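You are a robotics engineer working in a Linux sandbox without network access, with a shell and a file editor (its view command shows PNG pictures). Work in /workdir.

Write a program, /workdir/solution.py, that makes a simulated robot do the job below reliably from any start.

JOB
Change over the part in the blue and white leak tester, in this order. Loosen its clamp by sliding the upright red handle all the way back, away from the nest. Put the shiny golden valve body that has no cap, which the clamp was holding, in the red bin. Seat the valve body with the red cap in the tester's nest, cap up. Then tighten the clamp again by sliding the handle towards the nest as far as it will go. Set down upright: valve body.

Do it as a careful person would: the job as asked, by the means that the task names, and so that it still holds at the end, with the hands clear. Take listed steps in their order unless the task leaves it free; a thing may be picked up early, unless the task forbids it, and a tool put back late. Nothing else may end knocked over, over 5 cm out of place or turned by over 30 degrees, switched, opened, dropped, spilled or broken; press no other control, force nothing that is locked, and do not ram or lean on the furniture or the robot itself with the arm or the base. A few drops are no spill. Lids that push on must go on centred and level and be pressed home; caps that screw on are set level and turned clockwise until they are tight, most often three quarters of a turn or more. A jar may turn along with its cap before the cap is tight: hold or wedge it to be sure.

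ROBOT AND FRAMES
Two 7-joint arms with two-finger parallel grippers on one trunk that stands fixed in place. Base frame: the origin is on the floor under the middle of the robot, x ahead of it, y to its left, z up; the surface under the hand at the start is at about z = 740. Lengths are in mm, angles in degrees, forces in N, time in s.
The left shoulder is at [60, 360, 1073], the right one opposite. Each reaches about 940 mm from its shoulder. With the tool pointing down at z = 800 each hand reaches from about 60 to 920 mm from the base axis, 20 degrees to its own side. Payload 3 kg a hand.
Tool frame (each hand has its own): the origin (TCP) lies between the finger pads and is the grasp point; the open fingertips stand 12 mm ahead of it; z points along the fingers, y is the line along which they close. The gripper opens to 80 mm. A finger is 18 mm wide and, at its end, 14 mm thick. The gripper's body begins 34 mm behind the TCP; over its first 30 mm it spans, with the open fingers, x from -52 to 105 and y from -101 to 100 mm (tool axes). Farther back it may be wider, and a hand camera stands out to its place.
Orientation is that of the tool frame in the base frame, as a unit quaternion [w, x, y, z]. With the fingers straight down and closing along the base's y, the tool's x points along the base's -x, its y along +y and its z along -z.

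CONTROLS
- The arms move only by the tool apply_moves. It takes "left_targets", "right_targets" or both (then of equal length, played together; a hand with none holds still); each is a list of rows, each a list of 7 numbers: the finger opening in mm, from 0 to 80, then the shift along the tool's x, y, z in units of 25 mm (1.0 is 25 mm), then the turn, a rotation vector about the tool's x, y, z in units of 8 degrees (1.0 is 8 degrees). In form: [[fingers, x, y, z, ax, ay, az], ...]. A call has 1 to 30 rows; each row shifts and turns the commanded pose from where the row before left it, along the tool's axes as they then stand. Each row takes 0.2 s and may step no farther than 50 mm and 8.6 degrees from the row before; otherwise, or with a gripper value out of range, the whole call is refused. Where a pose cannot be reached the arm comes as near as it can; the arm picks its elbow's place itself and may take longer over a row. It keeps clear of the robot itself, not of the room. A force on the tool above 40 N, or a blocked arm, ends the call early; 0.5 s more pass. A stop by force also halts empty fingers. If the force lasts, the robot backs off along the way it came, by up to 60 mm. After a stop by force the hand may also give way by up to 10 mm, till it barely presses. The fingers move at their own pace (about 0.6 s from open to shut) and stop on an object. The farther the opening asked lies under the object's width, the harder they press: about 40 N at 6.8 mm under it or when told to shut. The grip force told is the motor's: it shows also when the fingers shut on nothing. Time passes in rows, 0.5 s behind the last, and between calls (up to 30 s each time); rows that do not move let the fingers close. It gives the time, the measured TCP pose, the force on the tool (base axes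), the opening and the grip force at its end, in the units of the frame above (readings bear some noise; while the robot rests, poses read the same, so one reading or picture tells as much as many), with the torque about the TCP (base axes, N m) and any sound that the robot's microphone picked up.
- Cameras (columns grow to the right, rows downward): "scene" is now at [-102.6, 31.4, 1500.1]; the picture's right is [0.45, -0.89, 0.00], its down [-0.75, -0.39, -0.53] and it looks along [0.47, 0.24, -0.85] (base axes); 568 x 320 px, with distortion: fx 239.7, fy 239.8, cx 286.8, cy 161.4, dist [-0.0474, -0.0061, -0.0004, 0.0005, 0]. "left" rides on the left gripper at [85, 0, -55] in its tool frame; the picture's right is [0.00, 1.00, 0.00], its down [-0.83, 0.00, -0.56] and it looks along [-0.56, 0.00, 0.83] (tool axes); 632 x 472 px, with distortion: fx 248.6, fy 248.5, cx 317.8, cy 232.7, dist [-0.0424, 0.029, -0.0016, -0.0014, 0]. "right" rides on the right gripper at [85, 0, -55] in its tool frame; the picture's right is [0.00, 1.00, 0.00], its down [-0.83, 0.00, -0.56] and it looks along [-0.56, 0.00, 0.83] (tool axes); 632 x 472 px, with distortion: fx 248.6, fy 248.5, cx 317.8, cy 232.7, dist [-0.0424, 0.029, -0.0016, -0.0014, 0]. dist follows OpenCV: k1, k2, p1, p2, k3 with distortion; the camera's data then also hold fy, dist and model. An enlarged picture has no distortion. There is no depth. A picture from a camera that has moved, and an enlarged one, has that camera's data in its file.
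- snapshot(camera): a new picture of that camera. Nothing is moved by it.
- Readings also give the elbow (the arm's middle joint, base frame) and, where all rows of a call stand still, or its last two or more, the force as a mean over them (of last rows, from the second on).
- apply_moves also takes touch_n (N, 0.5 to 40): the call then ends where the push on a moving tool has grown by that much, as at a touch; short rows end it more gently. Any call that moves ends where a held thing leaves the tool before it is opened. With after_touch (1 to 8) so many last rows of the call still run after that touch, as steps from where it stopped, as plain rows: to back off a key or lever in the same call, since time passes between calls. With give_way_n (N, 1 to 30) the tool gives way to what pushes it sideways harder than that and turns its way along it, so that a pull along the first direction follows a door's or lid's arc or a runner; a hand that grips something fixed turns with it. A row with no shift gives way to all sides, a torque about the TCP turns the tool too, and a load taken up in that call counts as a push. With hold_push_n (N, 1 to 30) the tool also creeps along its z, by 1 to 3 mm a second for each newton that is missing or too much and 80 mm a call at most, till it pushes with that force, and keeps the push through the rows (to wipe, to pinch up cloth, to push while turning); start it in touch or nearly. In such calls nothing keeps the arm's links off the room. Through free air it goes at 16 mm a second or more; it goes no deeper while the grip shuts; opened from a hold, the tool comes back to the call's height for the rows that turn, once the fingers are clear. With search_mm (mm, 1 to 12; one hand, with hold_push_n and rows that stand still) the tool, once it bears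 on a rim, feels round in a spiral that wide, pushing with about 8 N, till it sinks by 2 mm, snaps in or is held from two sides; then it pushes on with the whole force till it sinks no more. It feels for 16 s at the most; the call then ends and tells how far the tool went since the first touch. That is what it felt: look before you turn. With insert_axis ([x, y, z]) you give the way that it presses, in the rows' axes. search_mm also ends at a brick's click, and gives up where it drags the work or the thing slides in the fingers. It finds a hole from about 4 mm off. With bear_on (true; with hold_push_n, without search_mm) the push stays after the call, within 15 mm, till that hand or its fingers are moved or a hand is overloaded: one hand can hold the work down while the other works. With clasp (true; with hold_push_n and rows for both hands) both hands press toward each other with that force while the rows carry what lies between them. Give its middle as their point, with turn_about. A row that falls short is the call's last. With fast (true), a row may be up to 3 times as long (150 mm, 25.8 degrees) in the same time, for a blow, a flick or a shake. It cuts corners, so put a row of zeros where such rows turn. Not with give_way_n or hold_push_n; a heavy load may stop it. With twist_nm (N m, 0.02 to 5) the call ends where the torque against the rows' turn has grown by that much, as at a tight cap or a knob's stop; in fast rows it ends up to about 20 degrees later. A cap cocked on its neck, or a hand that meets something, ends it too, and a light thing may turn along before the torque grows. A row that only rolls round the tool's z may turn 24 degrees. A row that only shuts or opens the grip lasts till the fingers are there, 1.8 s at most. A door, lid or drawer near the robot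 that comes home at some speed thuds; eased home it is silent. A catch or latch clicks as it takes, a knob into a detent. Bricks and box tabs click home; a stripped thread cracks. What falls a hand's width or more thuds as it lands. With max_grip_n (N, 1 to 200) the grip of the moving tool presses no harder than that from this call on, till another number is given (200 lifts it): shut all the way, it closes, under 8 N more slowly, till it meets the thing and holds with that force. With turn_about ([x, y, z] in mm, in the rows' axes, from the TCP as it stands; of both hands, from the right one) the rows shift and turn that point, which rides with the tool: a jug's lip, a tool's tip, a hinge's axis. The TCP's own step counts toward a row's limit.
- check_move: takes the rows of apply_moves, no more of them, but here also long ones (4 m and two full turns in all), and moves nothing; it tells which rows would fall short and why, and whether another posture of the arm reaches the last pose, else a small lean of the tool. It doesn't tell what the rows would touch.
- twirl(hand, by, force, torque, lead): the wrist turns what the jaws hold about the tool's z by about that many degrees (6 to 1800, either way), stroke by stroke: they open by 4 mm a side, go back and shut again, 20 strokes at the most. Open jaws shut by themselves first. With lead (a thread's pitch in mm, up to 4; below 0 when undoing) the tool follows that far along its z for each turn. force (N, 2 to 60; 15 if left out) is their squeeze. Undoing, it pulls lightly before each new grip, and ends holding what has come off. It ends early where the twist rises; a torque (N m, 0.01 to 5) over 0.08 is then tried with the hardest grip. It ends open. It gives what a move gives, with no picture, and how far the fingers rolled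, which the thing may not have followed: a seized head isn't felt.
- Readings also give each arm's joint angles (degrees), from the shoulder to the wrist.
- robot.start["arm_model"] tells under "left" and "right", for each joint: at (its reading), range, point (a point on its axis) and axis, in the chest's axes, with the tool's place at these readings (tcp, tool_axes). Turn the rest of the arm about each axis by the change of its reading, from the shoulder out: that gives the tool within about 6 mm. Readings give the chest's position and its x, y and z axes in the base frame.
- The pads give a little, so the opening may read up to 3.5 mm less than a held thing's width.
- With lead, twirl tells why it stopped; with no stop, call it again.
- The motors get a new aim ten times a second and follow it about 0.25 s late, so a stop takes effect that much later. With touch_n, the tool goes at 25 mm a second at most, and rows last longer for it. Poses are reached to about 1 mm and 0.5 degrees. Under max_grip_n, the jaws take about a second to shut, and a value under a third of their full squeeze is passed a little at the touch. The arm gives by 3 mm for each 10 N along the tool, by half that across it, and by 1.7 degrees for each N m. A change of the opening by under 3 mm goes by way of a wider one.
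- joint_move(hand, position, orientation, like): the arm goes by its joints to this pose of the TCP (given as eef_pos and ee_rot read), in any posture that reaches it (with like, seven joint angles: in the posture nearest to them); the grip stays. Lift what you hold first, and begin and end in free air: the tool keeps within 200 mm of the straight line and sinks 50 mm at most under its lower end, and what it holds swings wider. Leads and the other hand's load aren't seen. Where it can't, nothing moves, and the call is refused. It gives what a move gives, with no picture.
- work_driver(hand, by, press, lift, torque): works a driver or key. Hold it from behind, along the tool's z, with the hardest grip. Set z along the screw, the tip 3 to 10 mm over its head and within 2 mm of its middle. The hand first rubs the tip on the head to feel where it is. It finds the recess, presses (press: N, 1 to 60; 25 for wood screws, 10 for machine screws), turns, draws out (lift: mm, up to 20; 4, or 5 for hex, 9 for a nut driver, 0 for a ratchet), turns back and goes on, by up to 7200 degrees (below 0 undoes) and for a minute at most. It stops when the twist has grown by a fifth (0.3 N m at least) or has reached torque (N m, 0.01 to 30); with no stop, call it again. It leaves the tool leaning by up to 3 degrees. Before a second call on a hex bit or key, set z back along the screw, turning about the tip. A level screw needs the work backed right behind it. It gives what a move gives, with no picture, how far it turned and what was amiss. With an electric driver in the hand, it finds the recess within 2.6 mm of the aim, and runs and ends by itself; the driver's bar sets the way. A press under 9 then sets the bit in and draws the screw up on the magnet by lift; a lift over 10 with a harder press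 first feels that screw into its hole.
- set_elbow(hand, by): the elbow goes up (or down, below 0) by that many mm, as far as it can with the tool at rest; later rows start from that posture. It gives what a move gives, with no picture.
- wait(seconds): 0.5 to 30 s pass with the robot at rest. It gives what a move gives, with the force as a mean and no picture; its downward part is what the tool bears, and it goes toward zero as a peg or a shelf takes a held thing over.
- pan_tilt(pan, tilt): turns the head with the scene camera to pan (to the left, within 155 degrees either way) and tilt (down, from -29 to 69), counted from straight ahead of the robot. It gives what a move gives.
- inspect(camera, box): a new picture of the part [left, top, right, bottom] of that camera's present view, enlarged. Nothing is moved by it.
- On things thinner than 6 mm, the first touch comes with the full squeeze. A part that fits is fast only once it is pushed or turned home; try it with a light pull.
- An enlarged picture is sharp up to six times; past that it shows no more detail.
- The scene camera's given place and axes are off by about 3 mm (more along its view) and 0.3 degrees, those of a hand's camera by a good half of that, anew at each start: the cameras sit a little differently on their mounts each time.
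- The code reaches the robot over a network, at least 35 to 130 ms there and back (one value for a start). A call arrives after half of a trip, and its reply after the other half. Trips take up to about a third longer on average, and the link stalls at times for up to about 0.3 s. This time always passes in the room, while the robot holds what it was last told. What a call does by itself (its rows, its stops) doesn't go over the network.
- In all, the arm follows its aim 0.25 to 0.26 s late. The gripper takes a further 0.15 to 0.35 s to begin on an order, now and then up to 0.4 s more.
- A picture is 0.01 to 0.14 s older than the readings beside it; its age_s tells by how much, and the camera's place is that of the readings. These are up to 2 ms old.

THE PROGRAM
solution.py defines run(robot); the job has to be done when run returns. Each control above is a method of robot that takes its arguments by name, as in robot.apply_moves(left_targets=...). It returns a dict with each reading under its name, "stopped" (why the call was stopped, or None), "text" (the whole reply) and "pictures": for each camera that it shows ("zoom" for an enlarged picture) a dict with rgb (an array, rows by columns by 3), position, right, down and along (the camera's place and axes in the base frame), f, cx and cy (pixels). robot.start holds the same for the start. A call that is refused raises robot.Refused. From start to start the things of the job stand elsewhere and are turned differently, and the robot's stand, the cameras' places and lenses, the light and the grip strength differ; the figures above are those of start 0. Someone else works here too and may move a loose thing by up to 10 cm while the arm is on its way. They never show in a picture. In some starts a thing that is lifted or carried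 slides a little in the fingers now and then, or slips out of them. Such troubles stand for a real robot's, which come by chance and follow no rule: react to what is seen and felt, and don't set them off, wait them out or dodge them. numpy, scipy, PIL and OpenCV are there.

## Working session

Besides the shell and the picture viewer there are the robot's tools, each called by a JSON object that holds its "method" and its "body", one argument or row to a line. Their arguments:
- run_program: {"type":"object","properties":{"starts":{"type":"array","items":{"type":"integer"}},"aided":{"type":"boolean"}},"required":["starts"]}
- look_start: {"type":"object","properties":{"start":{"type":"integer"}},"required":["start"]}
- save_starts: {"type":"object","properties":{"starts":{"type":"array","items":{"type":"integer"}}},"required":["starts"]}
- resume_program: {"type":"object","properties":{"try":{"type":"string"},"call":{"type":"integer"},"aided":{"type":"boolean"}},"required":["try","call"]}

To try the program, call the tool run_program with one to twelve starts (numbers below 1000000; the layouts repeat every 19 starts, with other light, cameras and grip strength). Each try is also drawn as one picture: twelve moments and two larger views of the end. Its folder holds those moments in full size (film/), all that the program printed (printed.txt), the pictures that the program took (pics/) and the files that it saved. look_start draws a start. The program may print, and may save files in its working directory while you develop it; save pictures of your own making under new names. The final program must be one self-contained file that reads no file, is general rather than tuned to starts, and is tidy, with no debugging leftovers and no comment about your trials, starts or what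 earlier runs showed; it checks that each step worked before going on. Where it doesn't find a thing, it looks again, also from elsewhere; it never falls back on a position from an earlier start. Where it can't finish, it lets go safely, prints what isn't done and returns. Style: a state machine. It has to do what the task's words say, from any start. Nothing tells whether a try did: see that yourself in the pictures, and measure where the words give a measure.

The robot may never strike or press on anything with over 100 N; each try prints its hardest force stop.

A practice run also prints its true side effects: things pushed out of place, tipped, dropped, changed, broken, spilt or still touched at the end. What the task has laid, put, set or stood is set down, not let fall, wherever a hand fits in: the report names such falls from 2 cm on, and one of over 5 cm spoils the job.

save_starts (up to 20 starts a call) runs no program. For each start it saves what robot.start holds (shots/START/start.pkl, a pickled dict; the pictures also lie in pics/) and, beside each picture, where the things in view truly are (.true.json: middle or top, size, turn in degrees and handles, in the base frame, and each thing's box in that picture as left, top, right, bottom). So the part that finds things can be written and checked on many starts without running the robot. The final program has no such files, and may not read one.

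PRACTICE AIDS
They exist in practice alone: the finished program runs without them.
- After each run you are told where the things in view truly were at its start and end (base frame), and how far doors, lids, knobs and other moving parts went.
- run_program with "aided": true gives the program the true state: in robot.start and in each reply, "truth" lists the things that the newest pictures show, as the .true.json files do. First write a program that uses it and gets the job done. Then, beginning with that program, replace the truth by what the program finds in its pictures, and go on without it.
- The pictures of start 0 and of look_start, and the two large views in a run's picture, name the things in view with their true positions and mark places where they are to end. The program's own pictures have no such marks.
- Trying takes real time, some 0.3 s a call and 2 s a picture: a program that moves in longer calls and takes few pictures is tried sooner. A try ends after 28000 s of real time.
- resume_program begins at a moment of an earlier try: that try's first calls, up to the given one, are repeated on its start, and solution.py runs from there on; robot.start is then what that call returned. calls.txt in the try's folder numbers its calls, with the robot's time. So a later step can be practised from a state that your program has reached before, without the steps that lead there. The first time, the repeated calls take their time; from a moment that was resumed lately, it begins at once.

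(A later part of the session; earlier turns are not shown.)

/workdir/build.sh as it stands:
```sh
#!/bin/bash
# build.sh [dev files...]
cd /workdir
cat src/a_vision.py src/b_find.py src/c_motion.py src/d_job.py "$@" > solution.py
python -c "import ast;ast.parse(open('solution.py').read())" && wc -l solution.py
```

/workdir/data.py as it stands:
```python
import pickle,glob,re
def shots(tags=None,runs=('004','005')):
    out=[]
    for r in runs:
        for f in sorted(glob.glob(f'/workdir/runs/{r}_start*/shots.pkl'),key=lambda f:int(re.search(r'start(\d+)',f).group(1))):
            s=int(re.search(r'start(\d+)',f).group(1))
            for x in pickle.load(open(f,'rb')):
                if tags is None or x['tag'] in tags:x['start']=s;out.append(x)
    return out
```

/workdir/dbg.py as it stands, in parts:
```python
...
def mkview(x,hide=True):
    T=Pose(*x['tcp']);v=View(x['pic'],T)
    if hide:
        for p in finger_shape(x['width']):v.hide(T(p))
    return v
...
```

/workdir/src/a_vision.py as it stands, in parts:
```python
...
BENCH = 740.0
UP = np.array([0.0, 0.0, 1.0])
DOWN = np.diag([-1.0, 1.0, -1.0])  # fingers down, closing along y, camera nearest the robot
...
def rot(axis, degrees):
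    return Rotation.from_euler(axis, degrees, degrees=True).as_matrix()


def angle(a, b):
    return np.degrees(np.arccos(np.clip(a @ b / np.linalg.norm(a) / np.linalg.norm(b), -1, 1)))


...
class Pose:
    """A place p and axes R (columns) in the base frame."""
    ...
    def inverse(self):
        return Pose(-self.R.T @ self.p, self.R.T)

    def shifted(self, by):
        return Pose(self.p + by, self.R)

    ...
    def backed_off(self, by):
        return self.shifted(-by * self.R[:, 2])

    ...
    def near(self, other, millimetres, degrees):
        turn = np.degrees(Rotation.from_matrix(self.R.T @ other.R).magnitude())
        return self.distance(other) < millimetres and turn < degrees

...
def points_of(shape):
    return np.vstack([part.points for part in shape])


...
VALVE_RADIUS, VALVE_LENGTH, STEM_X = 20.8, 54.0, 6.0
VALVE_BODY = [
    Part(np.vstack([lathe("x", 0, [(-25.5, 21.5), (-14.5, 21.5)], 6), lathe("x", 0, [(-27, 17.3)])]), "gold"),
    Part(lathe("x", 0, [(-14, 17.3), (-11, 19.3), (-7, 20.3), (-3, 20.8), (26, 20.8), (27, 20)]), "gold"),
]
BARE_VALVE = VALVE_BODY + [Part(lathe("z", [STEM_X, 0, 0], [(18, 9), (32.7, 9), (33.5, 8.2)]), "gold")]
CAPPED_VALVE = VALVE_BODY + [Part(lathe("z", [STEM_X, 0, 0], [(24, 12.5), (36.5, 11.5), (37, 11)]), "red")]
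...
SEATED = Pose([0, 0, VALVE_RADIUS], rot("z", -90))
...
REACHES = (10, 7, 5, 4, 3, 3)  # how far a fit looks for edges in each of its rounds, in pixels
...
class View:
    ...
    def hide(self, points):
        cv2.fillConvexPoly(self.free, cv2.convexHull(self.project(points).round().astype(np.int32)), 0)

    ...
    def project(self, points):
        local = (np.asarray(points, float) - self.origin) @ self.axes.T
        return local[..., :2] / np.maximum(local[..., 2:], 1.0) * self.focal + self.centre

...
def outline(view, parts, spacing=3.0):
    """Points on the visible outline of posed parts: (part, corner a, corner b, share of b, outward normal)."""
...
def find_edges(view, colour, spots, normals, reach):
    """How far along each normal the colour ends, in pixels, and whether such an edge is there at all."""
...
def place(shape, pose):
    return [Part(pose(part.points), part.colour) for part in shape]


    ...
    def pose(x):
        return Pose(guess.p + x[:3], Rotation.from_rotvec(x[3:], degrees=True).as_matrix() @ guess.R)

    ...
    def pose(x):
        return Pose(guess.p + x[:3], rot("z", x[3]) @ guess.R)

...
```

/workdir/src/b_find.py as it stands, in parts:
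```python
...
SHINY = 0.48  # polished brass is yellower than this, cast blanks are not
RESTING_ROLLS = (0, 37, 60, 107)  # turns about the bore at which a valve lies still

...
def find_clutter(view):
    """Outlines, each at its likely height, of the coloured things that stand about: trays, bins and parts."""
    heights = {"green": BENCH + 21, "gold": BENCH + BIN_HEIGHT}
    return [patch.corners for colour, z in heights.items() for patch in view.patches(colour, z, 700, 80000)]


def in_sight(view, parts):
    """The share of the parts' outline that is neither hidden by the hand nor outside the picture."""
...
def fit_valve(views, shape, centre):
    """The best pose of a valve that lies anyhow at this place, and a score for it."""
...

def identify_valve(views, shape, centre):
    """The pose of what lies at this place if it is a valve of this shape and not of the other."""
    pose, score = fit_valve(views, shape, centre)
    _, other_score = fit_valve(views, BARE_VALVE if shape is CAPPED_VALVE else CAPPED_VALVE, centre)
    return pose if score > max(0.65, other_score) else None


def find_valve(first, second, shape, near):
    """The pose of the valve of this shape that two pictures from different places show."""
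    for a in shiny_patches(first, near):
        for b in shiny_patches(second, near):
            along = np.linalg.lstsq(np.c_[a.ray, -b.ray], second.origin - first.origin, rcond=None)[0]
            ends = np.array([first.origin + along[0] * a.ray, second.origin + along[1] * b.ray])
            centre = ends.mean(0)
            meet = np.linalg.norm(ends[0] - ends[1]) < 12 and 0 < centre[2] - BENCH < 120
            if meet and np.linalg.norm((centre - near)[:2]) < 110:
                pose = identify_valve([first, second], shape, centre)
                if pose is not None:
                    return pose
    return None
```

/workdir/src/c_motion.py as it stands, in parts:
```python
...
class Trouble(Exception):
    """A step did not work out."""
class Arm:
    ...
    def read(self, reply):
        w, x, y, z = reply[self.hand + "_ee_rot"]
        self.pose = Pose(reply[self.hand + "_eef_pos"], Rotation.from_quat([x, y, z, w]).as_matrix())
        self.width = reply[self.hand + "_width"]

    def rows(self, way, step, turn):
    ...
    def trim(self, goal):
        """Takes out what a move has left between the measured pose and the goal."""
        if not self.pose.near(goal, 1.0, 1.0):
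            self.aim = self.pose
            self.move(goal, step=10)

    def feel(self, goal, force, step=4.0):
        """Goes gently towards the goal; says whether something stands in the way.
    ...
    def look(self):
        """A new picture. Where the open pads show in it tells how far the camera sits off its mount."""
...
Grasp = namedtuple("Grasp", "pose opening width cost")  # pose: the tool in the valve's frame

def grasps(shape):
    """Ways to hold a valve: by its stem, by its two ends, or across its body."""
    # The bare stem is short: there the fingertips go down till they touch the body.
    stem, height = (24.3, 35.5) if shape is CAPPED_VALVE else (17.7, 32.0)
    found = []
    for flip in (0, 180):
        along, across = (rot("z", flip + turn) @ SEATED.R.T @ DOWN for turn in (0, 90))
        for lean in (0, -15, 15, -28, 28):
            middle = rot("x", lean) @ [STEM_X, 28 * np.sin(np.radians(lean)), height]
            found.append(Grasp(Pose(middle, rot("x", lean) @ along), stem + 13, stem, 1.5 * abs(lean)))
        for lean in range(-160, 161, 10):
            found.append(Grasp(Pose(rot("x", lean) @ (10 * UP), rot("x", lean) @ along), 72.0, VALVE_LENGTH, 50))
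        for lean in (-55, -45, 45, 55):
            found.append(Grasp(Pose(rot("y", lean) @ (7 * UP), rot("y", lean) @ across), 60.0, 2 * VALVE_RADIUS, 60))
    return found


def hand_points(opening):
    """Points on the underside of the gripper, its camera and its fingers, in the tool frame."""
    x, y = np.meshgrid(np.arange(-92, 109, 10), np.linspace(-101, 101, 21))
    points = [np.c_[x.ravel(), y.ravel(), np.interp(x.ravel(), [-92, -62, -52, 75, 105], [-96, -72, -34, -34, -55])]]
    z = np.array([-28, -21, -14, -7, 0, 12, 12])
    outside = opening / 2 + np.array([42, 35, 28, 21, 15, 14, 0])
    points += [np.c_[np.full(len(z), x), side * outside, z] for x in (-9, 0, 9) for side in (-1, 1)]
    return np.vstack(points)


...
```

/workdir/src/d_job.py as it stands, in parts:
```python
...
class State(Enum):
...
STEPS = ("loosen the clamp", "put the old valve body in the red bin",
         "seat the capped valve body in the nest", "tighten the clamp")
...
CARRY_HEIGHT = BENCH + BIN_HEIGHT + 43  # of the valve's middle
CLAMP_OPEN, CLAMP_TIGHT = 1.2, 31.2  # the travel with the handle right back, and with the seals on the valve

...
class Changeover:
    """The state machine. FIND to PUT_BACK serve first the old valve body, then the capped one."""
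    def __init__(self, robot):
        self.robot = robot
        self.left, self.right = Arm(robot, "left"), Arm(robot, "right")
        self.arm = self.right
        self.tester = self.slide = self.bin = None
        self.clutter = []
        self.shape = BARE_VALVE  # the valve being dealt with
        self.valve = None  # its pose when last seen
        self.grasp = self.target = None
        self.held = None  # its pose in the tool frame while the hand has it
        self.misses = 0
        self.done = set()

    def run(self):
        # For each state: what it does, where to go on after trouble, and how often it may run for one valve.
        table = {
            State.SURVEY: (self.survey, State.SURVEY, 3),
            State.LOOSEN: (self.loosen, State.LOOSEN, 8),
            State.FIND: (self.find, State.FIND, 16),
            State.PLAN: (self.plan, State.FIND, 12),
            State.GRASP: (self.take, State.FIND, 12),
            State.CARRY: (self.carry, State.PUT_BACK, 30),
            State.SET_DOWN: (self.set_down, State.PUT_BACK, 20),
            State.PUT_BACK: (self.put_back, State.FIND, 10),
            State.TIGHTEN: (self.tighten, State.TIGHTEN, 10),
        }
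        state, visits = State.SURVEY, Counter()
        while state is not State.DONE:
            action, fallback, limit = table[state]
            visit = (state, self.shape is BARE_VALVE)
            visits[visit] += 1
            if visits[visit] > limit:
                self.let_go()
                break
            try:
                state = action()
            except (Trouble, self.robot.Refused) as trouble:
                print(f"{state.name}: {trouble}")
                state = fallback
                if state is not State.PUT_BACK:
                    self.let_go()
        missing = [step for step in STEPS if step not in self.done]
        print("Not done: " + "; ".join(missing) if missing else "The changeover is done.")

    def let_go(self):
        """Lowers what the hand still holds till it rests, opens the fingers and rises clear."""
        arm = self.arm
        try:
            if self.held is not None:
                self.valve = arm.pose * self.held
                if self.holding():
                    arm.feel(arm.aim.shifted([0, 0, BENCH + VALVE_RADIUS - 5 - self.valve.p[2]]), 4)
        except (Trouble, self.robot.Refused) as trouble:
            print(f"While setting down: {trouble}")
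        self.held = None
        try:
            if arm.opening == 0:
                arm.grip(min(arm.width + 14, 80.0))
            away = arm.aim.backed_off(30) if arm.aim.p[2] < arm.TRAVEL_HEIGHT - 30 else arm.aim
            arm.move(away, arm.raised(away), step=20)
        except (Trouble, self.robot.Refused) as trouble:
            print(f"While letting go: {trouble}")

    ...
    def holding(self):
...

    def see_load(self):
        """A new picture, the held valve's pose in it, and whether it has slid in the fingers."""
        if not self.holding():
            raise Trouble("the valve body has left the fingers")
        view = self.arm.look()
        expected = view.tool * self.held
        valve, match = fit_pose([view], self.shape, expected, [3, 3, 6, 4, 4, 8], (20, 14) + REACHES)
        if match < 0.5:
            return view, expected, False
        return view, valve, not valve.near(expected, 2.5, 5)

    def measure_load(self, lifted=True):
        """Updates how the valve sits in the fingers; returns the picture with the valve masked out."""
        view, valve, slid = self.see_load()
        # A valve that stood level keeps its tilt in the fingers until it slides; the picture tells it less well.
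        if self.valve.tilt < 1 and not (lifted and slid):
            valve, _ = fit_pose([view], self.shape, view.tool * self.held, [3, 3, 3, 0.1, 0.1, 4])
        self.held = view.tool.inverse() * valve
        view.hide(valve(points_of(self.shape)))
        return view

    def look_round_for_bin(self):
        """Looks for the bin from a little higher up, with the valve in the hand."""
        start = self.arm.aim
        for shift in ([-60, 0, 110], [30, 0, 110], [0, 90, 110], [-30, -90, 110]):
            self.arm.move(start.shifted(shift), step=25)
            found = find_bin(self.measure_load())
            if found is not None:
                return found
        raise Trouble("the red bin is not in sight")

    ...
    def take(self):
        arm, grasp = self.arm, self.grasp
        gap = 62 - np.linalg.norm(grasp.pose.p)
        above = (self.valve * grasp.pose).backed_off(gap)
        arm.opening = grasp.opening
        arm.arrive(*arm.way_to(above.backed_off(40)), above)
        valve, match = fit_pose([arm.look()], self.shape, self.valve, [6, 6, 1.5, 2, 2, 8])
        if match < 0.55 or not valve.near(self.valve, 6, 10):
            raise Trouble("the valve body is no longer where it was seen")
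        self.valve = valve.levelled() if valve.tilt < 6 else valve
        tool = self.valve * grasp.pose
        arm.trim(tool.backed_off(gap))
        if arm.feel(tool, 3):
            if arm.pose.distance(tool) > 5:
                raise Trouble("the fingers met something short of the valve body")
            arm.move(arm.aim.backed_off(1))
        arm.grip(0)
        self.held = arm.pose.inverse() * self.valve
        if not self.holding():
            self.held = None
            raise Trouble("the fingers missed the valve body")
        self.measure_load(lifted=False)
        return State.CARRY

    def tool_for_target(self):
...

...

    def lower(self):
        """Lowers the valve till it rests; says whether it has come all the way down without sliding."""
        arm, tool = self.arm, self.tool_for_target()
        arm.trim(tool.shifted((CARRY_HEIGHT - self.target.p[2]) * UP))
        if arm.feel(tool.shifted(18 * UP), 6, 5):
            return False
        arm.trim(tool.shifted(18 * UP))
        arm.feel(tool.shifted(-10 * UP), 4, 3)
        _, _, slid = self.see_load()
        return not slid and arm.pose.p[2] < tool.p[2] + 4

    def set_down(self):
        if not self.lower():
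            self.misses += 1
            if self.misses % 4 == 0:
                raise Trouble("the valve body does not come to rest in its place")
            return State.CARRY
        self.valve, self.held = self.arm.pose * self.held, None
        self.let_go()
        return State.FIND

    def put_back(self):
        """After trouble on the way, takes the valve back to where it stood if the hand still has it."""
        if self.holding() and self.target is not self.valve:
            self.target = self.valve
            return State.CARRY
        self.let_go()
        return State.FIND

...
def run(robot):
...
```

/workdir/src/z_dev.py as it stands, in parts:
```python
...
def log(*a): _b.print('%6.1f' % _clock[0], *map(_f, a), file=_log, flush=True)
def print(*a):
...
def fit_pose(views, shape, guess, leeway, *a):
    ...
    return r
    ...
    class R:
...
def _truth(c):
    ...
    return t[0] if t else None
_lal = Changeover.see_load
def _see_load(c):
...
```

View /workdir/v/a.png

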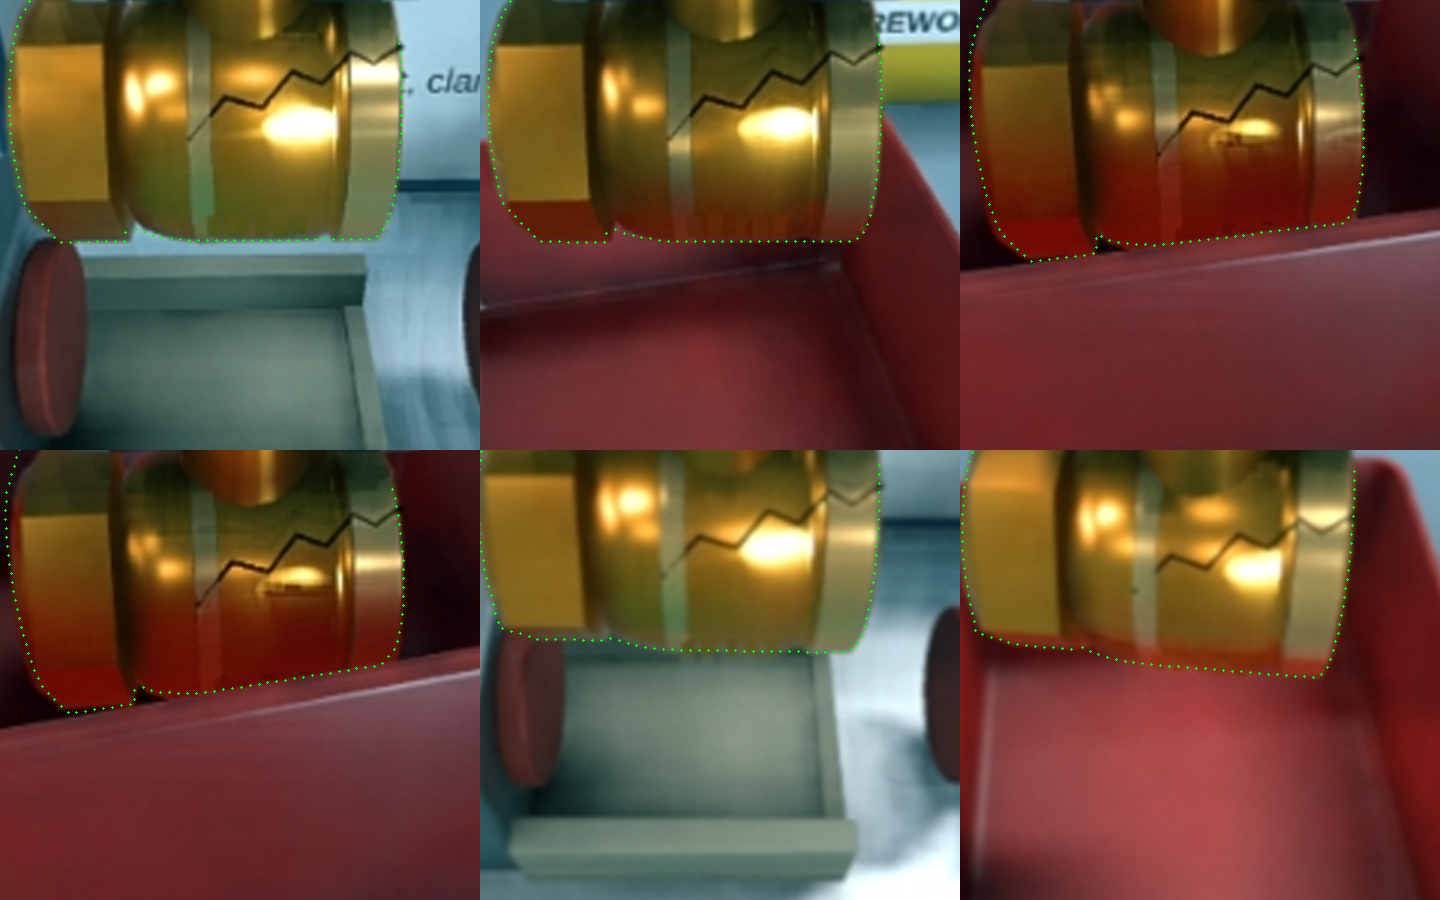

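```bash
cd /workdir
python - <<'E'
p='src/d_job.py';s=open(p).read()
def cut(a,b): return s[s.index(a):s.index(b)]
s=s.replace(cut("    def see_load","    def look_round_for_bin"),'''    def measure_load(self, lifted=True):
        """Updates how the valve sits in the fingers; returns the picture with the valve masked out."""
        if not self.holding():
            raise Trouble("the valve body has left the fingers")
        view = self.arm.look()
        expected = view.tool * self.held
        valve, match = fit_pose([view], self.shape, expected, [3, 3, 6, 4, 4, 8], (20, 14) + REACHES)
        # A valve that stood level keeps its tilt in the fingers until it slides; the picture tells it less well.
        if self.valve.tilt < 1 and (not lifted or valve.near(expected, 2.5, 5)):
            valve, match = fit_pose([view], self.shape, expected, [3, 3, 3, 0.1, 0.1, 4])
        if match > 0.5:
            self.held = view.tool.inverse() * valve
        view.hide(view.tool(self.held(points_of(self.shape))))
        return view

''')
s=s.replace(cut("    def lower(self)","    def put_back"),'''    def set_down(self):
        """Lowers the valve till it rests. If that is too soon, it has slid or caught on something."""
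        arm, tool = self.arm, self.tool_for_target()
        arm.trim(tool.shifted((CARRY_HEIGHT - self.target.p[2]) * UP))
        if not arm.feel(tool.shifted(18 * UP), 6, 5):
            arm.trim(tool.shifted(18 * UP))
            arm.feel(tool.shifted(-30 * UP), 4, 3)
        if arm.pose.p[2] > tool.p[2] + 2 + self.misses:
            self.misses += 1
            if self.misses > 3:
                raise Trouble("the valve body does not come to rest in its place")
            return State.CARRY
        self.valve, self.held = arm.pose * self.held, None
        self.let_go()
        return State.FIND

''')
s=s.replace("        self.measure_load(lifted=False)\n","        self.measure_load(lifted=False)\n        self.misses = 0\n")
s=s.replace("            self.target = self.valve\n","            self.target, self.misses = self.valve, 0\n")
s=s.replace("        self.misses = 0\n        self.done = set()","        self.misses = 0  # how often it has touched down too soon\n        self.done = set()")
open(p,'w').write(s)
p='src/c_motion.py';s=open(p).read()
s=s.replace("[-96, -72, -34, -34, -55]","[-100, -78, -34, -34, -55]")
open(p,'w').write(s)
p='src/z_dev.py';s=open(p).read()
s=s[:s.index("_lal = Changeover")]+'''_lal = Changeover.measure_load
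def _measure_load(c, **k):
    before = c.held; v = _lal(c, **k); t = _truth(c)
    log('    LOAD', 'SLID' if angle(c.held.R[:,2], before.R[:,2]) > 0.15 else 'same', v.tool * c.held, 'true', t and (t['centre'], t['yaw'], t['tilt']))
    return v
Changeover.measure_load = _measure_load
_ex = Changeover.examine
def _examine(c, place):
    v = _ex(c, place); t = _truth(c)
    log('    EXAMINED', v, 'true', t and (t['centre'], t['yaw'], t['tilt']))
    return v
Changeover.examine = _examine
'''
open(p,'w').write(s)
E
cat > src/y_drop.py <<'E'


# ---- development: one injected drop
_inj = {}
_init0 = Changeover.__init__
def _init(c, robot):
    _init0(c, robot)
    rng = np.random.default_rng(int(abs(robot.start['pictures']['left']['position'][0] * 1000 + robot.start['right_eef_pos'][1] * 77)))
    _inj.update(c=c, bare=WHICH == 'bare' or WHICH == 'any' and rng.random() < 0.5, row=int(rng.integers(*ROWS)), done=False)
Changeover.__init__ = _init
_play0 = Arm.play
def _play(arm, rows, goal, **k):
    c = _inj['c']
    if not _inj['done'] and c.held is not None and arm.opening == 0 and (c.shape is BARE_VALVE) == _inj['bare'] and _state[0] in ('carry', 'set_down'):
        if _inj['row'] < len(rows):
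            _inj['done'] = True; n = _inj['row']
            r = arm.robot.apply_moves(**{arm.hand + '_targets': rows[:n] + [[45.0] + rows[n][1:], [45.0, 0, 0, 0, 0, 0, 0]]})
            r = arm.robot.apply_moves(**{arm.hand + '_targets': [[0.0, 0, 0, 0, 0, 0, 0]]})
            arm.read(r); arm.aim = arm.pose
            print('INJECTED DROP', 'bare' if _inj['bare'] else 'capped', np.round(arm.pose.p))
            raise Trouble('the held thing left the tool')
        _inj['row'] -= len(rows)
    return _play0(arm, rows, goal, **k)
Arm.play = _play
E
echo "WHICH='any';ROWS=(3,22)" > inj.py; ./build.sh src/z_dev.py inj.py src/y_drop.py
```

```text
1177 solution.py
```

{"method": "run_program", "body": {
  "starts": [33,34,35,36],
  "aided": true
}}

```text
start 33: the program ran to its end; ended at 1271 s after 921 calls; force stops 0; side effects: capped body was dropped, not set down; picture: runs/018_start33/film.png
truly, at the start (base frame, mm): tester clamp middle [740.0, 45.0, 811.0], slid to 27.0 (shut 0.0, open 35.0); cracked valve body middle [740.0, 135.0, 795.0], turned -90.0 degrees; scrap bin middle [524.0, -37.0, 770.0], turned 9.0 degrees; capped valve body middle [400.0, 80.0, 767.0], turned -90.0 degrees; leak tester nest top [740.0, 135.0, 768.0], turned -90.0 degrees; press ram middle [800.0, -190.0, 966.0], slid to 0.0 (shut 0.0, open 42.0); rework bin middle [530.0, -250.0, 770.0], turned -88.0 degrees; press lever middle [812.0, -240.0, 1095.0], turned to -0.0 degrees (shut 0.0, open 100.0); marking punch middle [800.0, -190.0, 867.0], slid to -0.0 (shut 0.0, open 5.0); finished parts tray middle [555.0, 200.0, 750.0], turned -90.0 degrees; air valve lever middle [850.0, 124.0, 924.0], turned to 0.0 degrees (shut 0.0, open 90.0); brass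 valve blank middle [595.0, 400.0, 771.0], turned -88.0 degrees; red dust cap middle [400.0, 74.0, 791.0], turned -90.0 degrees; sponge middle [530.0, -430.0, 756.0]; test button middle [850.0, 30.0, 897.0], slid to -0.0 (shut 0.0, open 4.0); brass valve blank middle [525.0, 470.0, 771.0], turned -96.0 degrees
truly, at the end (base frame, mm): tester clamp middle [740.0, 18.0, 811.0], slid to -0.0 (shut 0.0, open 35.0); cracked valve body middle [523.0, -37.0, 771.0], turned -89.0 degrees; scrap bin middle [524.0, -37.0, 770.0], turned 9.0 degrees; capped valve body middle [742.0, 125.0, 793.0], turned -92.0 degrees; leak tester nest top [740.0, 135.0, 768.0], turned -90.0 degrees; rework bin middle [530.0, -250.0, 770.0], turned -88.0 degrees; press ram middle [800.0, -190.0, 966.0], slid to 0.0 (shut 0.0, open 42.0); marking punch middle [800.0, -190.0, 867.0], slid to -0.0 (shut 0.0, open 5.0); red dust cap middle [763.0, 119.0, 805.0], turned -92.0 degrees; test button middle [850.0, 30.0, 897.0], slid to -0.0 (shut 0.0, open 4.0); small spray bottle trigger middle [295.0, -670.0, 920.0], turned to -0.0 degrees (shut 0.0, open 20.0); finished parts tray middle [555.0, 200.0, 750.0], turned -90.0 degrees; air valve lever middle [850.0, 124.0, 924.0], turned to 0.0 degrees (shut 0.0, open 90.0); small spray bottle middle [300.0, -640.0, 852.0], turned 80.0 degrees; press lever middle [812.0, -240.0, 1095.0], turned to -0.0 degrees (shut 0.0, open 100.0); sponge middle [530.0, -430.0, 756.0]
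truly, parts that move: tester clamp slides from 0 (shut) to 35 (open) mm: 27 at the start, -0 to 28.2 on the way, -0 at the end; press ram slides from 0 (shut) to 42 (open) mm: 0 at the start, 0 to 0 on the way, 0 at the end; press lever turns from 0 (shut) to 100 (open) degrees: -0 at the start, -0 to -0 on the way, -0 at the end; marking punch slides from 0 (shut) to 5 (open) mm: -0 at the start, -0 to -0 on the way, -0 at the end; air valve lever turns from 0 (shut) to 90 (open) degrees: 0 at the start, 0 to 0 on the way, 0 at the end; test button slides from 0 (shut) to 4 (open) mm: -0 at the start, -0 to -0 on the way, -0 at the end; bench scale tare button slides from 0 (shut) to 2 (open) mm: -0 at the start, -0 to -0 on the way, -0 at the end; brush switch turns from -30 (shut) to 30 (open) degrees: -30 at the start, -30 to -30 on the way, -30 at the end
INJECTED DROP capped [713. 130. 877.]
CARRY: the held thing left the tool
FIND: the valve body is not in sight
FIND: the valve body is not in sight
FIND: the valve body is not in sight
FIND: the valve body is not in sight
FIND: the valve body is not in sight
FIND: the valve body is not in sight
FIND: the valve body is not in sight
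FIND: the valve body is not in sight
FIND: the valve body is not in sight
FIND: the valve body is not in sight
FIND: the valve body is not in sight
FIND: the valve body is not in sight
FIND: the valve body is not in sight
FIND: the valve body is not in sight
FIND: the valve body is not in sight
Not done: seat the capped valve body in the nest; tighten the clamp

start 34: the program ran to its end; ended at 1084 s after 774 calls; force stops 0; side effects: capped body was dropped, not set down; picture: runs/018_start34/film.png
truly, at the start (base frame, mm): tester clamp middle [740.0, 95.0, 811.0], slid to 27.0 (shut 0.0, open 35.0); cracked valve body middle [740.0, 185.0, 795.0], turned -90.0 degrees; scrap bin middle [326.0, -8.0, 770.0], turned 98.0 degrees; capped valve body middle [400.0, 130.0, 767.0], turned -90.0 degrees; leak tester nest top [740.0, 185.0, 768.0], turned -90.0 degrees; press lever middle [812.0, -190.0, 1095.0], turned to -0.0 degrees (shut 0.0, open 100.0); finished parts tray middle [555.0, 250.0, 750.0], turned -90.0 degrees; red dust cap middle [400.0, 124.0, 791.0], turned -90.0 degrees; press ram middle [800.0, -140.0, 966.0], slid to 0.0 (shut 0.0, open 42.0); brass valve blank middle [595.0, 450.0, 771.0], turned -88.0 degrees; rework bin middle [530.0, -200.0, 770.0], turned -88.0 degrees; brass valve blank middle [525.0, 520.0, 771.0], turned -96.0 degrees; marking punch middle [800.0, -140.0, 867.0], slid to -0.0 (shut 0.0, open 5.0); blank tray middle [560.0, 520.0, 750.0], turned -90.0 degrees; sponge middle [530.0, -380.0, 756.0]; air valve lever middle [850.0, 174.0, 924.0], turned to 0.0 degrees (shut 0.0, open 90.0)
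truly, at the end (base frame, mm): tester clamp middle [740.0, 68.0, 811.0], slid to -0.0 (shut 0.0, open 35.0); cracked valve body middle [326.0, -9.0, 771.0], turned -88.0 degrees; scrap bin middle [326.0, -8.0, 770.0], turned 98.0 degrees; capped valve body middle [476.0, 146.0, 764.0], turned -85.0 degrees; leak tester nest top [740.0, 185.0, 768.0], turned -90.0 degrees; red dust cap middle [497.0, 142.0, 776.0], turned -85.0 degrees; finished parts tray middle [562.0, 251.0, 750.0], turned -87.0 degrees; small spray bottle trigger middle [295.0, -620.0, 920.0], turned to -0.0 degrees (shut 0.0, open 20.0); small spray bottle middle [300.0, -590.0, 852.0], turned 80.0 degrees; air valve lever middle [850.0, 174.0, 924.0], turned to 0.0 degrees (shut 0.0, open 90.0); test button middle [850.0, 80.0, 897.0], slid to -0.0 (shut 0.0, open 4.0); brass valve blank middle [595.0, 450.0, 771.0], turned -88.0 degrees; rework bin middle [530.0, -200.0, 770.0], turned -88.0 degrees; oil jug middle [620.0, -565.0, 812.0], turned 10.0 degrees; sponge middle [530.0, -380.0, 756.0]; press ram middle [800.0, -140.0, 966.0], slid to 0.0 (shut 0.0, open 42.0)
truly, parts that move: tester clamp slides from 0 (shut) to 35 (open) mm: 27 at the start, -0 to 27 on the way, -0 at the end; press lever turns from 0 (shut) to 100 (open) degrees: -0 at the start, -0 to -0 on the way, -0 at the end; press ram slides from 0 (shut) to 42 (open) mm: 0 at the start, 0 to 0 on the way, 0 at the end; marking punch slides from 0 (shut) to 5 (open) mm: -0 at the start, -0 to -0 on the way, -0 at the end; air valve lever turns from 0 (shut) to 90 (open) degrees: 0 at the start, 0 to 0 on the way, 0 at the end; small spray bottle trigger turns from 0 (shut) to 20 (open) degrees: -0 at the start, -0 to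 -0 on the way, -0 at the end; test button slides from 0 (shut) to 4 (open) mm: -0 at the start, -0 to -0 on the way, -0 at the end; bench scale tare button slides from 0 (shut) to 2 (open) mm: -0 at the start, -0 to -0 on the way, -0 at the end
INJECTED DROP capped [422. 128. 877.]
CARRY: the held thing left the tool
FIND: the valve body is not in sight
FIND: the valve body is not in sight
FIND: the valve body is not in sight
FIND: the valve body is not in sight
FIND: the valve body is not in sight
FIND: the valve body is not in sight
FIND: the valve body is not in sight
FIND: the valve body is not in sight
FIND: the valve body is not in sight
FIND: the valve body is not in sight
FIND: the valve body is not in sight
FIND: the valve body is not in sight
FIND: the valve body is not in sight
FIND: the valve body is not in sight
FIND: the valve body is not in sight
Not done: seat the capped valve body in the nest; tighten the clamp

start 35: the program ran to its end; ended at 1157 s after 778 calls; force stops 0; side effects: capped body was dropped, not set down; picture: runs/018_start35/film.png
truly, at the start (base frame, mm): tester clamp middle [790.0, -5.0, 811.0], slid to 27.0 (shut 0.0, open 35.0); cracked valve body middle [790.0, 85.0, 795.0], turned -90.0 degrees; scrap bin middle [376.0, -178.0, 770.0], turned -171.0 degrees; capped valve body middle [450.0, 30.0, 767.0], turned -90.0 degrees; leak tester nest top [790.0, 85.0, 768.0], turned -90.0 degrees; finished parts tray middle [605.0, 150.0, 750.0], turned -90.0 degrees; red dust cap middle [450.0, 24.0, 791.0], turned -90.0 degrees; brass valve blank middle [645.0, 350.0, 771.0], turned -88.0 degrees; brass valve blank middle [575.0, 420.0, 771.0], turned -96.0 degrees; rework bin middle [580.0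, -300.0, 770.0], turned -88.0 degrees; press lever middle [862.0, -290.0, 1095.0], turned to -0.0 degrees (shut 0.0, open 100.0); press ram middle [850.0, -240.0, 966.0], slid to 0.0 (shut 0.0, open 42.0); blank tray middle [610.0, 420.0, 750.0], turned -90.0 degrees; brass valve blank middle [575.0, 490.0, 771.0], turned -86.0 degrees; air valve lever middle [900.0, 74.0, 924.0], turned to 0.0 degrees (shut 0.0, open 90.0); brass valve blank middle [645.0, 490.0, 771.0], turned 93.0 degrees
truly, at the end (base frame, mm): tester clamp middle [790.0, -32.0, 811.0], slid to -0.0 (shut 0.0, open 35.0); cracked valve body middle [375.0, -178.0, 771.0], turned -88.0 degrees; scrap bin middle [376.0, -178.0, 770.0], turned -171.0 degrees; capped valve body middle [713.0, 11.0, 767.0], turned 174.0 degrees; leak tester nest top [790.0, 85.0, 768.0], turned -90.0 degrees; rework bin middle [580.0, -300.0, 770.0], turned -88.0 degrees; press ram middle [850.0, -240.0, 966.0], slid to 0.0 (shut 0.0, open 42.0); marking punch middle [850.0, -240.0, 867.0], slid to -0.0 (shut 0.0, open 5.0); press lever middle [862.0, -290.0, 1095.0], turned to -0.0 degrees (shut 0.0, open 100.0); sponge middle [580.0, -480.0, 756.0]; brush switch middle [797.0, -480.0, 780.0], turned to -30.0 degrees (shut -30.0, open 30.0); red dust cap middle [710.0, -9.0, 753.0], turned 174.0 degrees; test button middle [900.0, -20.0, 897.0], slid to -0.0 (shut 0.0, open 4.0); deburring brush middle [920.0, -480.0, 883.0], turned to 0.0 degrees (shut 0.0, open 360.0); air valve lever middle [900.0, 74.0, 924.0], turned to 0.0 degrees (shut 0.0, open 90.0); oil jug middle [670.0, -665.0, 812.0], turned 10.0 degrees
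truly, parts that move: tester clamp slides from 0 (shut) to 35 (open) mm: 27 at the start, -0 to 27 on the way, -0 at the end; press lever turns from 0 (shut) to 100 (open) degrees: -0 at the start, -0 to -0 on the way, -0 at the end; press ram slides from 0 (shut) to 42 (open) mm: 0 at the start, 0 to 0 on the way, 0 at the end; air valve lever turns from 0 (shut) to 90 (open) degrees: 0 at the start, 0 to 0 on the way, 0 at the end; small spray bottle trigger turns from 0 (shut) to 20 (open) degrees: -0 at the start, -0 to -0 on the way, -0 at the end; test button slides from 0 (shut) to 4 (open) mm: -0 at the start, -0 to -0 on the way, -0 at the end; marking punch slides from 0 (shut) to 5 (open) mm: -0 at the start, -0 to -0 on the way, -0 at the end; bench scale tare button slides from 0 (shut) to 2 (open) mm: -0 at the start, -0 to -0 on the way, -0 at the end
INJECTED DROP capped [751.  78. 879.]
CARRY: the held thing left the tool
PLAN: there is no room to grasp the valve body
FIND: the valve body is not in sight
FIND: the valve body is not in sight
FIND: the valve body is not in sight
FIND: the valve body is not in sight
FIND: the valve body is not in sight
FIND: the valve body is not in sight
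FIND: the valve body is not in sight
FIND: the valve body is not in sight
FIND: the valve body is not in sight
FIND: the valve body is not in sight
FIND: the valve body is not in sight
FIND: the valve body is not in sight
FIND: the valve body is not in sight
FIND: the valve body is not in sight
Not done: seat the capped valve body in the nest; tighten the clamp

start 36: the program ran to its end; ended at 154 s after 105 calls; force stops 0; side effects: none; picture: runs/018_start36/film.png
truly, at the start (base frame, mm): tester clamp middle [740.0, 45.0, 811.0], slid to 27.0 (shut 0.0, open 35.0); cracked valve body middle [740.0, 135.0, 795.0], turned -90.0 degrees; scrap bin middle [403.0, -81.0, 770.0], turned -123.0 degrees; capped valve body middle [400.0, 80.0, 767.0], turned -90.0 degrees; leak tester nest top [740.0, 135.0, 768.0], turned -90.0 degrees; rework bin middle [530.0, -250.0, 770.0], turned -88.0 degrees; press ram middle [800.0, -190.0, 966.0], slid to 0.0 (shut 0.0, open 42.0); press lever middle [812.0, -240.0, 1095.0], turned to -0.0 degrees (shut 0.0, open 100.0); brass valve blank middle [595.0, 400.0, 771.0], turned -88.0 degrees; air valve lever middle [850.0, 124.0, 924.0], turned to 0.0 degrees (shut 0.0, open 90.0); finished parts tray middle [555.0, 200.0, 750.0], turned -90.0 degrees; sponge middle [530.0, -430.0, 756.0]; marking punch middle [800.0, -190.0, 867.0], slid to -0.0 (shut 0.0, open 5.0); bench scale tare button middle [739.0, 425.0, 759.0], slid to -0.0 (shut 0.0, open 2.0); brass valve blank middle [525.0, 470.0, 771.0], turned -96.0 degrees; blank tray middle [560.0, 470.0, 750.0], turned -90.0 degrees
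truly, at the end (base frame, mm): tester clamp middle [740.0, 50.0, 811.0], slid to 32.5 (shut 0.0, open 35.0); cracked valve body middle [402.0, -82.0, 771.0], turned -88.0 degrees; scrap bin middle [403.0, -81.0, 770.0], turned -123.0 degrees; capped valve body middle [739.0, 138.0, 795.0], turned -90.0 degrees; leak tester nest top [740.0, 135.0, 768.0], turned -90.0 degrees; red dust cap middle [739.0, 132.0, 819.0], turned -90.0 degrees; air valve lever middle [850.0, 124.0, 924.0], turned to 0.0 degrees (shut 0.0, open 90.0); test button middle [850.0, 30.0, 897.0], slid to -0.0 (shut 0.0, open 4.0); finished parts tray middle [535.0, 204.0, 750.0], turned -93.0 degrees; small spray bottle trigger middle [295.0, -670.0, 920.0], turned to -0.0 degrees (shut 0.0, open 20.0); press ram middle [800.0, -190.0, 966.0], slid to 0.0 (shut 0.0, open 42.0); marking punch middle [800.0, -190.0, 867.0], slid to -0.0 (shut 0.0, open 5.0); small spray bottle middle [300.0, -640.0, 852.0], turned 80.0 degrees; thread plug gauge middle [890.0, 300.0, 753.0], turned -82.0 degrees; brass valve blank middle [595.0, 400.0, 771.0], turned -88.0 degrees; press lever middle [812.0, -240.0, 1095.0], turned to -0.0 degrees (shut 0.0, open 100.0)
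truly, parts that move: tester clamp slides from 0 (shut) to 35 (open) mm: 27 at the start, -0 to 32.5 on the way, 32.5 at the end; press ram slides from 0 (shut) to 42 (open) mm: 0 at the start, 0 to 0 on the way, 0 at the end; press lever turns from 0 (shut) to 100 (open) degrees: -0 at the start, -0 to -0 on the way, -0 at the end; air valve lever turns from 0 (shut) to 90 (open) degrees: 0 at the start, 0 to 0 on the way, 0 at the end; marking punch slides from 0 (shut) to 5 (open) mm: -0 at the start, -0 to -0 on the way, -0 at the end; bench scale tare button slides from 0 (shut) to 2 (open) mm: -0 at the start, -0 to -0 on the way, -0 at the end; small spray bottle trigger turns from 0 (shut) to 20 (open) degrees: -0 at the start, -0 to -0 on the way, -0 at the end; test button slides from 0 (shut) to 4 (open) mm: -0 at the start, -0 to -0 on the way, -0 at the end
INJECTED DROP bare [699. 129. 875.]
CARRY: the held thing left the tool
The changeover is done.
```

```bash
cd /workdir; for s in 33 34 35; do echo == $s; awk '/INJECTED/{f=1} f' runs/018_start$s/log.txt | grep "fit_valve\|EXAMINED\|PRINT\|chose" | head -13 | cut -c1-140; done; cat mont.py | head -20; awk '/INJECTED/{f=1} f' runs/018_start34/log.txt | grep "look" | head -3;  awk '/INJECTED/{f=1} f' runs/018_start33/log.txt | grep "look" | head -1; awk '/INJECTED/{f=1} f' runs/018_start35/log.txt | grep "look" | head -1; ls runs/018_start34/pics/*png | sed -n '22,32p'
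```

```text
== 33
  84.8 PRINT INJECTED DROP capped [713. 130. 877.]
  84.8 PRINT CARRY: the held thing left the tool
  91.6     fit_valve 2 capped [([737.  124.9 789.3] yaw -92.5 tilt 65.4), 0.83]
  91.6     fit_valve 2 bare [([735.3 124.4 790.5] yaw -95.1 tilt 104.1), 0.83]
  91.6     EXAMINED None true [[742.00, 125.00, 793.00], -92.00, 60]
  94.7     fit_valve 1 capped [([753.1 129.5 765.9] yaw -101.6 tilt 98.6), 0.75]
  94.7     fit_valve 1 bare [([753.  129.7 766.6] yaw -100.4 tilt 97.2), 0.88]
  94.7     fit_valve 1 capped [([523.  -38.4 765.2] yaw -86.9 tilt 107.4), 0.74]
  94.7     fit_valve 1 bare [([522.8 -38.3 765.6] yaw -87.4 tilt 2.3), 0.82]
  99.3     fit_valve 2 capped [([736.7 124.7 789.6] yaw -92.3 tilt 65.5), 0.85]
  99.3     fit_valve 2 bare [([736.1 124.6 789.6] yaw -93.8 tilt 4.0), 0.86]
  99.3     EXAMINED None true [[742.00, 125.00, 793.00], -92.00, 60]
 104.5     fit_valve 2 capped [([523.1 -36.8 766.1] yaw -89.1 tilt 104.6), 0.81]
== 34
  94.3 PRINT INJECTED DROP capped [422. 128. 877.]
  94.3 PRINT CARRY: the held thing left the tool
 102.0     fit_valve 2 capped [([470.7 145.4 759.7] yaw -86.2 tilt 59.8), 0.84]
 102.0     fit_valve 2 bare [([470.4 145.2 759.9] yaw -86.5 tilt 124.0), 0.85]
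 102.0     EXAMINED None true [[476.00, 146.00, 764.00], -85.00, 60]
 104.7     fit_valve 1 capped [([470.5 146.4 757.3] yaw -85.0 tilt 58.8), 0.85]
 104.7     fit_valve 1 bare [([470.  146.  756.8] yaw 96.0 tilt 3.2), 0.80]
 104.7     fit_valve 1 capped [([326.2  -9.4 765.2] yaw -86.1 tilt 60.1), 0.82]
 104.7     fit_valve 1 bare [([326.7  -9.3 765.4] yaw -86.5 tilt 35.6), 0.84]
 104.7     fit_valve 1 capped [([ 517.6 -324.7  763.8] yaw 59.1 tilt 104.0), 0.25]
 104.7     fit_valve 1 bare [([ 518.7 -322.   761.8] yaw 55.4 tilt 112.8), 0.29]
 110.0     fit_valve 2 capped [([471.1 145.7 759.4] yaw -85.6 tilt 54.6), 0.84]
 110.0     fit_valve 2 bare [([471.2 145.6 758.9] yaw -85.7 tilt 1.4), 0.87]
== 35
  91.3 PRINT INJECTED DROP capped [751.  78. 879.]
  91.3 PRINT CARRY: the held thing left the tool
  98.6     fit_valve 2 capped [([712.7  15.7 769.2] yaw 174.1 tilt 120.5), 0.86]
  98.6     fit_valve 2 bare [([712.3  15.9 769.4] yaw 173.6 tilt 20.8), 0.83]
  98.6     EXAMINED ([712.7  15.7 769.2] yaw 174.1 tilt 120.5) true [[713.00, 11.00, 767.00], 174.00, 119]
 103.1     chose False left
 103.1 PRINT PLAN: there is no room to grasp the valve body
 108.6     fit_valve 2 capped [([708.5  16.4 771.5] yaw -7.7 tilt 125.7), 0.69]
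 108.6     fit_valve 2 bare [([708.9  16.4 773.8] yaw 175.5 tilt 28.3), 0.72]
 108.6     EXAMINED None true [[713.00, 11.00, 767.00], 174.00, 119]
 111.6     fit_valve 1 capped [([720.4  13.6 763.1] yaw 174.4 tilt 116.4), 0.78]
 111.6     fit_valve 1 bare [([717.9  14.6 762.5] yaw 168.3 tilt 93.1), 0.87]
 111.6     fit_valve 1 capped [([ 373.6 -179.3  764.2] yaw -88.1 tilt 60.5), 0.80]
import sys,cv2,numpy as np
def mont(files,out,cols=3,scale=1.0,labels=None):
    ims=[cv2.imread(f) if isinstance(f,str) else f for f in files]
    ims=[cv2.resize(i,None,fx=scale,fy=scale,interpolation=cv2.INTER_CUBIC if scale>1 else cv2.INTER_AREA) for i in ims]
    h=max(i.shape[0] for i in ims);w=max(i.shape[1] for i in ims)
    rows=(len(ims)+cols-1)//cols
    M=np.zeros((rows*h,cols*w,3),np.uint8)
    for k,i in enumerate(ims):
        r,c=divmod(k,cols);M[r*h:r*h+i.shape[0],c*w:c*w+i.shape[1]]=i
        if labels: cv2.putText(M,str(labels[k]),(c*w+4,r*h+16),0,0.55,(0,255,255),2)
    cv2.imwrite(out,M)
if __name__=='__main__':
    mont(sys.argv[4:],sys.argv[1],int(sys.argv[2]),float(sys.argv[3]),labels=[f.split('/')[-1][:14] for f in sys.argv[4:]])
  99.8     look 22 [-0.4  1.3  2.4]
 102.0     look 23 [-0.4  1.3  2.4]
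 104.7     look 24 [-0.4  1.3  2.4]
  89.6     look 20 [-3.  -1.7  1.8]
  96.5     look 21 [ 2.3 -0.4 -2.7]
runs/018_start34/pics/071_left.png
runs/018_start34/pics/076_left.png
runs/018_start34/pics/078_left.png
runs/018_start34/pics/086_left.png
runs/018_start34/pics/088_left.png
runs/018_start34/pics/090_left.png
runs/018_start34/pics/093_left.png
runs/018_start34/pics/095_left.png
runs/018_start34/pics/098_left.png
runs/018_start34/pics/100_left.png
runs/018_start34/pics/102_left.png
```

```bash
cd /workdir
python - <<'E'
p='src/b_find.py';s=open(p).read()
def cut(a,b): return s[s.index(a):s.index(b)]
s=s.replace(cut("def identify_valve","def find_valve"),'''def cap_shows(views, pose):
    """Whether red edges run where the cap of a valve in this pose would be."""
    parts, hits = place(CAPPED_VALVE, pose), []
    for view in views:
        for i, a, b, share, normals in outline(view, parts):
            if parts[i].colour == "red":
                pixels = view.project(parts[i].points)
                gaps, good = find_edges(view, "red", pixels[a] * (1 - share) + pixels[b] * share, normals, 4)
                hits += list(good & (abs(gaps) < 3))
    return sum(hits) >= max(6, 0.45 * len(hits))


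def identify_valve(views, shape, centre):
    """The pose of what lies at this place if it is a valve of this shape and not of the other."""
    pose, score = fit_valve(views, CAPPED_VALVE, centre)
    if (score > 0.6 and cap_shows(views, pose)) != (shape is CAPPED_VALVE):
        return None
    if shape is BARE_VALVE:
        pose, score = fit_valve(views, BARE_VALVE, centre)
    return pose if score > 0.6 else None


''')
s=s.replace('"green": BENCH + 21','"green": BENCH + 18')
s=s.replace("RESTING_ROLLS = (0, 37, 60, 107)","RESTING_ROLLS = (0, 37, 60, 112)")
open(p,'w').write(s)

p='src/c_motion.py';s=open(p).read()
s=s.replace(cut("def grasps(shape)","def hand_points"),'''def grasps(shape):
    """Ways to hold a valve: by its stem from above or from the side, by its two ends, or across its hexagon."""
    # The bare stem is short: there the fingertips go down till they touch the body.
    stem, height = (24.3, 35.5) if shape is CAPPED_VALVE else (17.7, 32.0)
    found = []
    for flip in (0, 180):
        along, across = (rot("z", flip + turn) @ SEATED.R.T @ DOWN for turn in (0, 90))
        for lean in (0, -15, 15, -28, 28):
            middle = rot("x", lean) @ [STEM_X, 28 * np.sin(np.radians(lean)), height]
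            found.append(Grasp(Pose(middle, rot("x", lean) @ along), stem + 13, stem, 1.5 * abs(lean)))
        for lean in (-110, -90, -70, 70, 90, 110):
            side_on = Pose([STEM_X, 0, 32], rot("x", lean) @ along).backed_off(5)
            found.append(Grasp(side_on, stem + 13, stem, 200))
        for lean in range(-160, 161, 10):
            found.append(Grasp(Pose(rot("x", lean) @ (10 * UP), rot("x", lean) @ along), 72.0, VALVE_LENGTH, 50))
        for lean in (-55, -45, 45, 55):
            found.append(Grasp(Pose(rot("y", lean) @ (7 * UP), rot("y", lean) @ across), 60.0, 2 * VALVE_RADIUS, 60))
        for roll in (-150, -90, -30, 30, 90, 150):
            for lean in (0, -20, 20):
                at_hexagon = Pose([-18, 0, 0], rot("x", roll) @ rot("y", lean) @ across).backed_off(5)
                found.append(Grasp(at_hexagon, 56.0, 39.0, 150))
    return found


''')
open(p,'w').write(s)

p='src/d_job.py';s=open(p).read()
s=s.replace(cut("    def run(self)","    def let_go"),'''    def run(self):
        # For each state: what it does, and where to go on after trouble.
        table = {
            State.SURVEY: (self.survey, State.SURVEY),
            State.LOOSEN: (self.loosen, State.LOOSEN),
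            State.FIND: (self.find, State.FIND),
            State.PLAN: (self.plan, State.FIND),
            State.GRASP: (self.take, State.FIND),
            State.CARRY: (self.carry, State.PUT_BACK),
            State.SET_DOWN: (self.set_down, State.PUT_BACK),
            State.PUT_BACK: (self.put_back, State.FIND),
            State.TIGHTEN: (self.tighten, State.TIGHTEN),
        }
        state, effort = State.SURVEY, Counter()
        while state is not State.DONE:
            action, fallback = table[state]
            key = (state, self.shape is BARE_VALVE)
            effort[key] += 1
            if effort[key] > PATIENCE:
                self.let_go()
                break
            try:
                state = action()
            except (Trouble, self.robot.Refused) as trouble:
                print(f"{state.name}: {trouble}")
                effort[key] += 3
                state = fallback
                if state is not State.PUT_BACK:
                    self.let_go()
        missing = [step for step in STEPS if step not in self.done]
        print("Not done: " + "; ".join(missing) if missing else "The changeover is done.")

''')
s=s.replace("CLAMP_OPEN, CLAMP_TIGHT =","PATIENCE = 20  # how often a state may run for one valve; a run that ends in trouble counts four times\nCLAMP_OPEN, CLAMP_TIGHT =")
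open(p,'w').write(s)
E
cat > t23.py <<'E'
import glob,json,re,sys
exec(open('dbg.py').read())
# hexagon orientation in the model
P=VALVE_BODY[0].points[:6];print(np.round(np.degrees(np.arctan2(P[:,2],P[:,1]))))
import collections
n=collections.Counter()
for x in shots():
    if x['width']<79: continue
    v=None
    for name in ('cracked valve body','capped valve body'):
        t=x['truth'].get(name)
        if not t: continue
        v=v or mkview(x)
        c=np.array(t['centre'])-[0,0,6]
        if in_sight(v,place(BARE_VALVE,Pose(c,rot('z',t['yaw']))))<0.8: continue
        pose,sc=fit_valve([v],CAPPED_VALVE,c)
        n[(name[:6],bool(sc>0.6),bool(cap_shows([v],pose)))]+=1
print(n)
E
python t23.py
```

```text
[   0.   60.  120.  180. -120.  -60.]
Counter({('cracke', True, False): 26, ('capped', True, True): 21})
```

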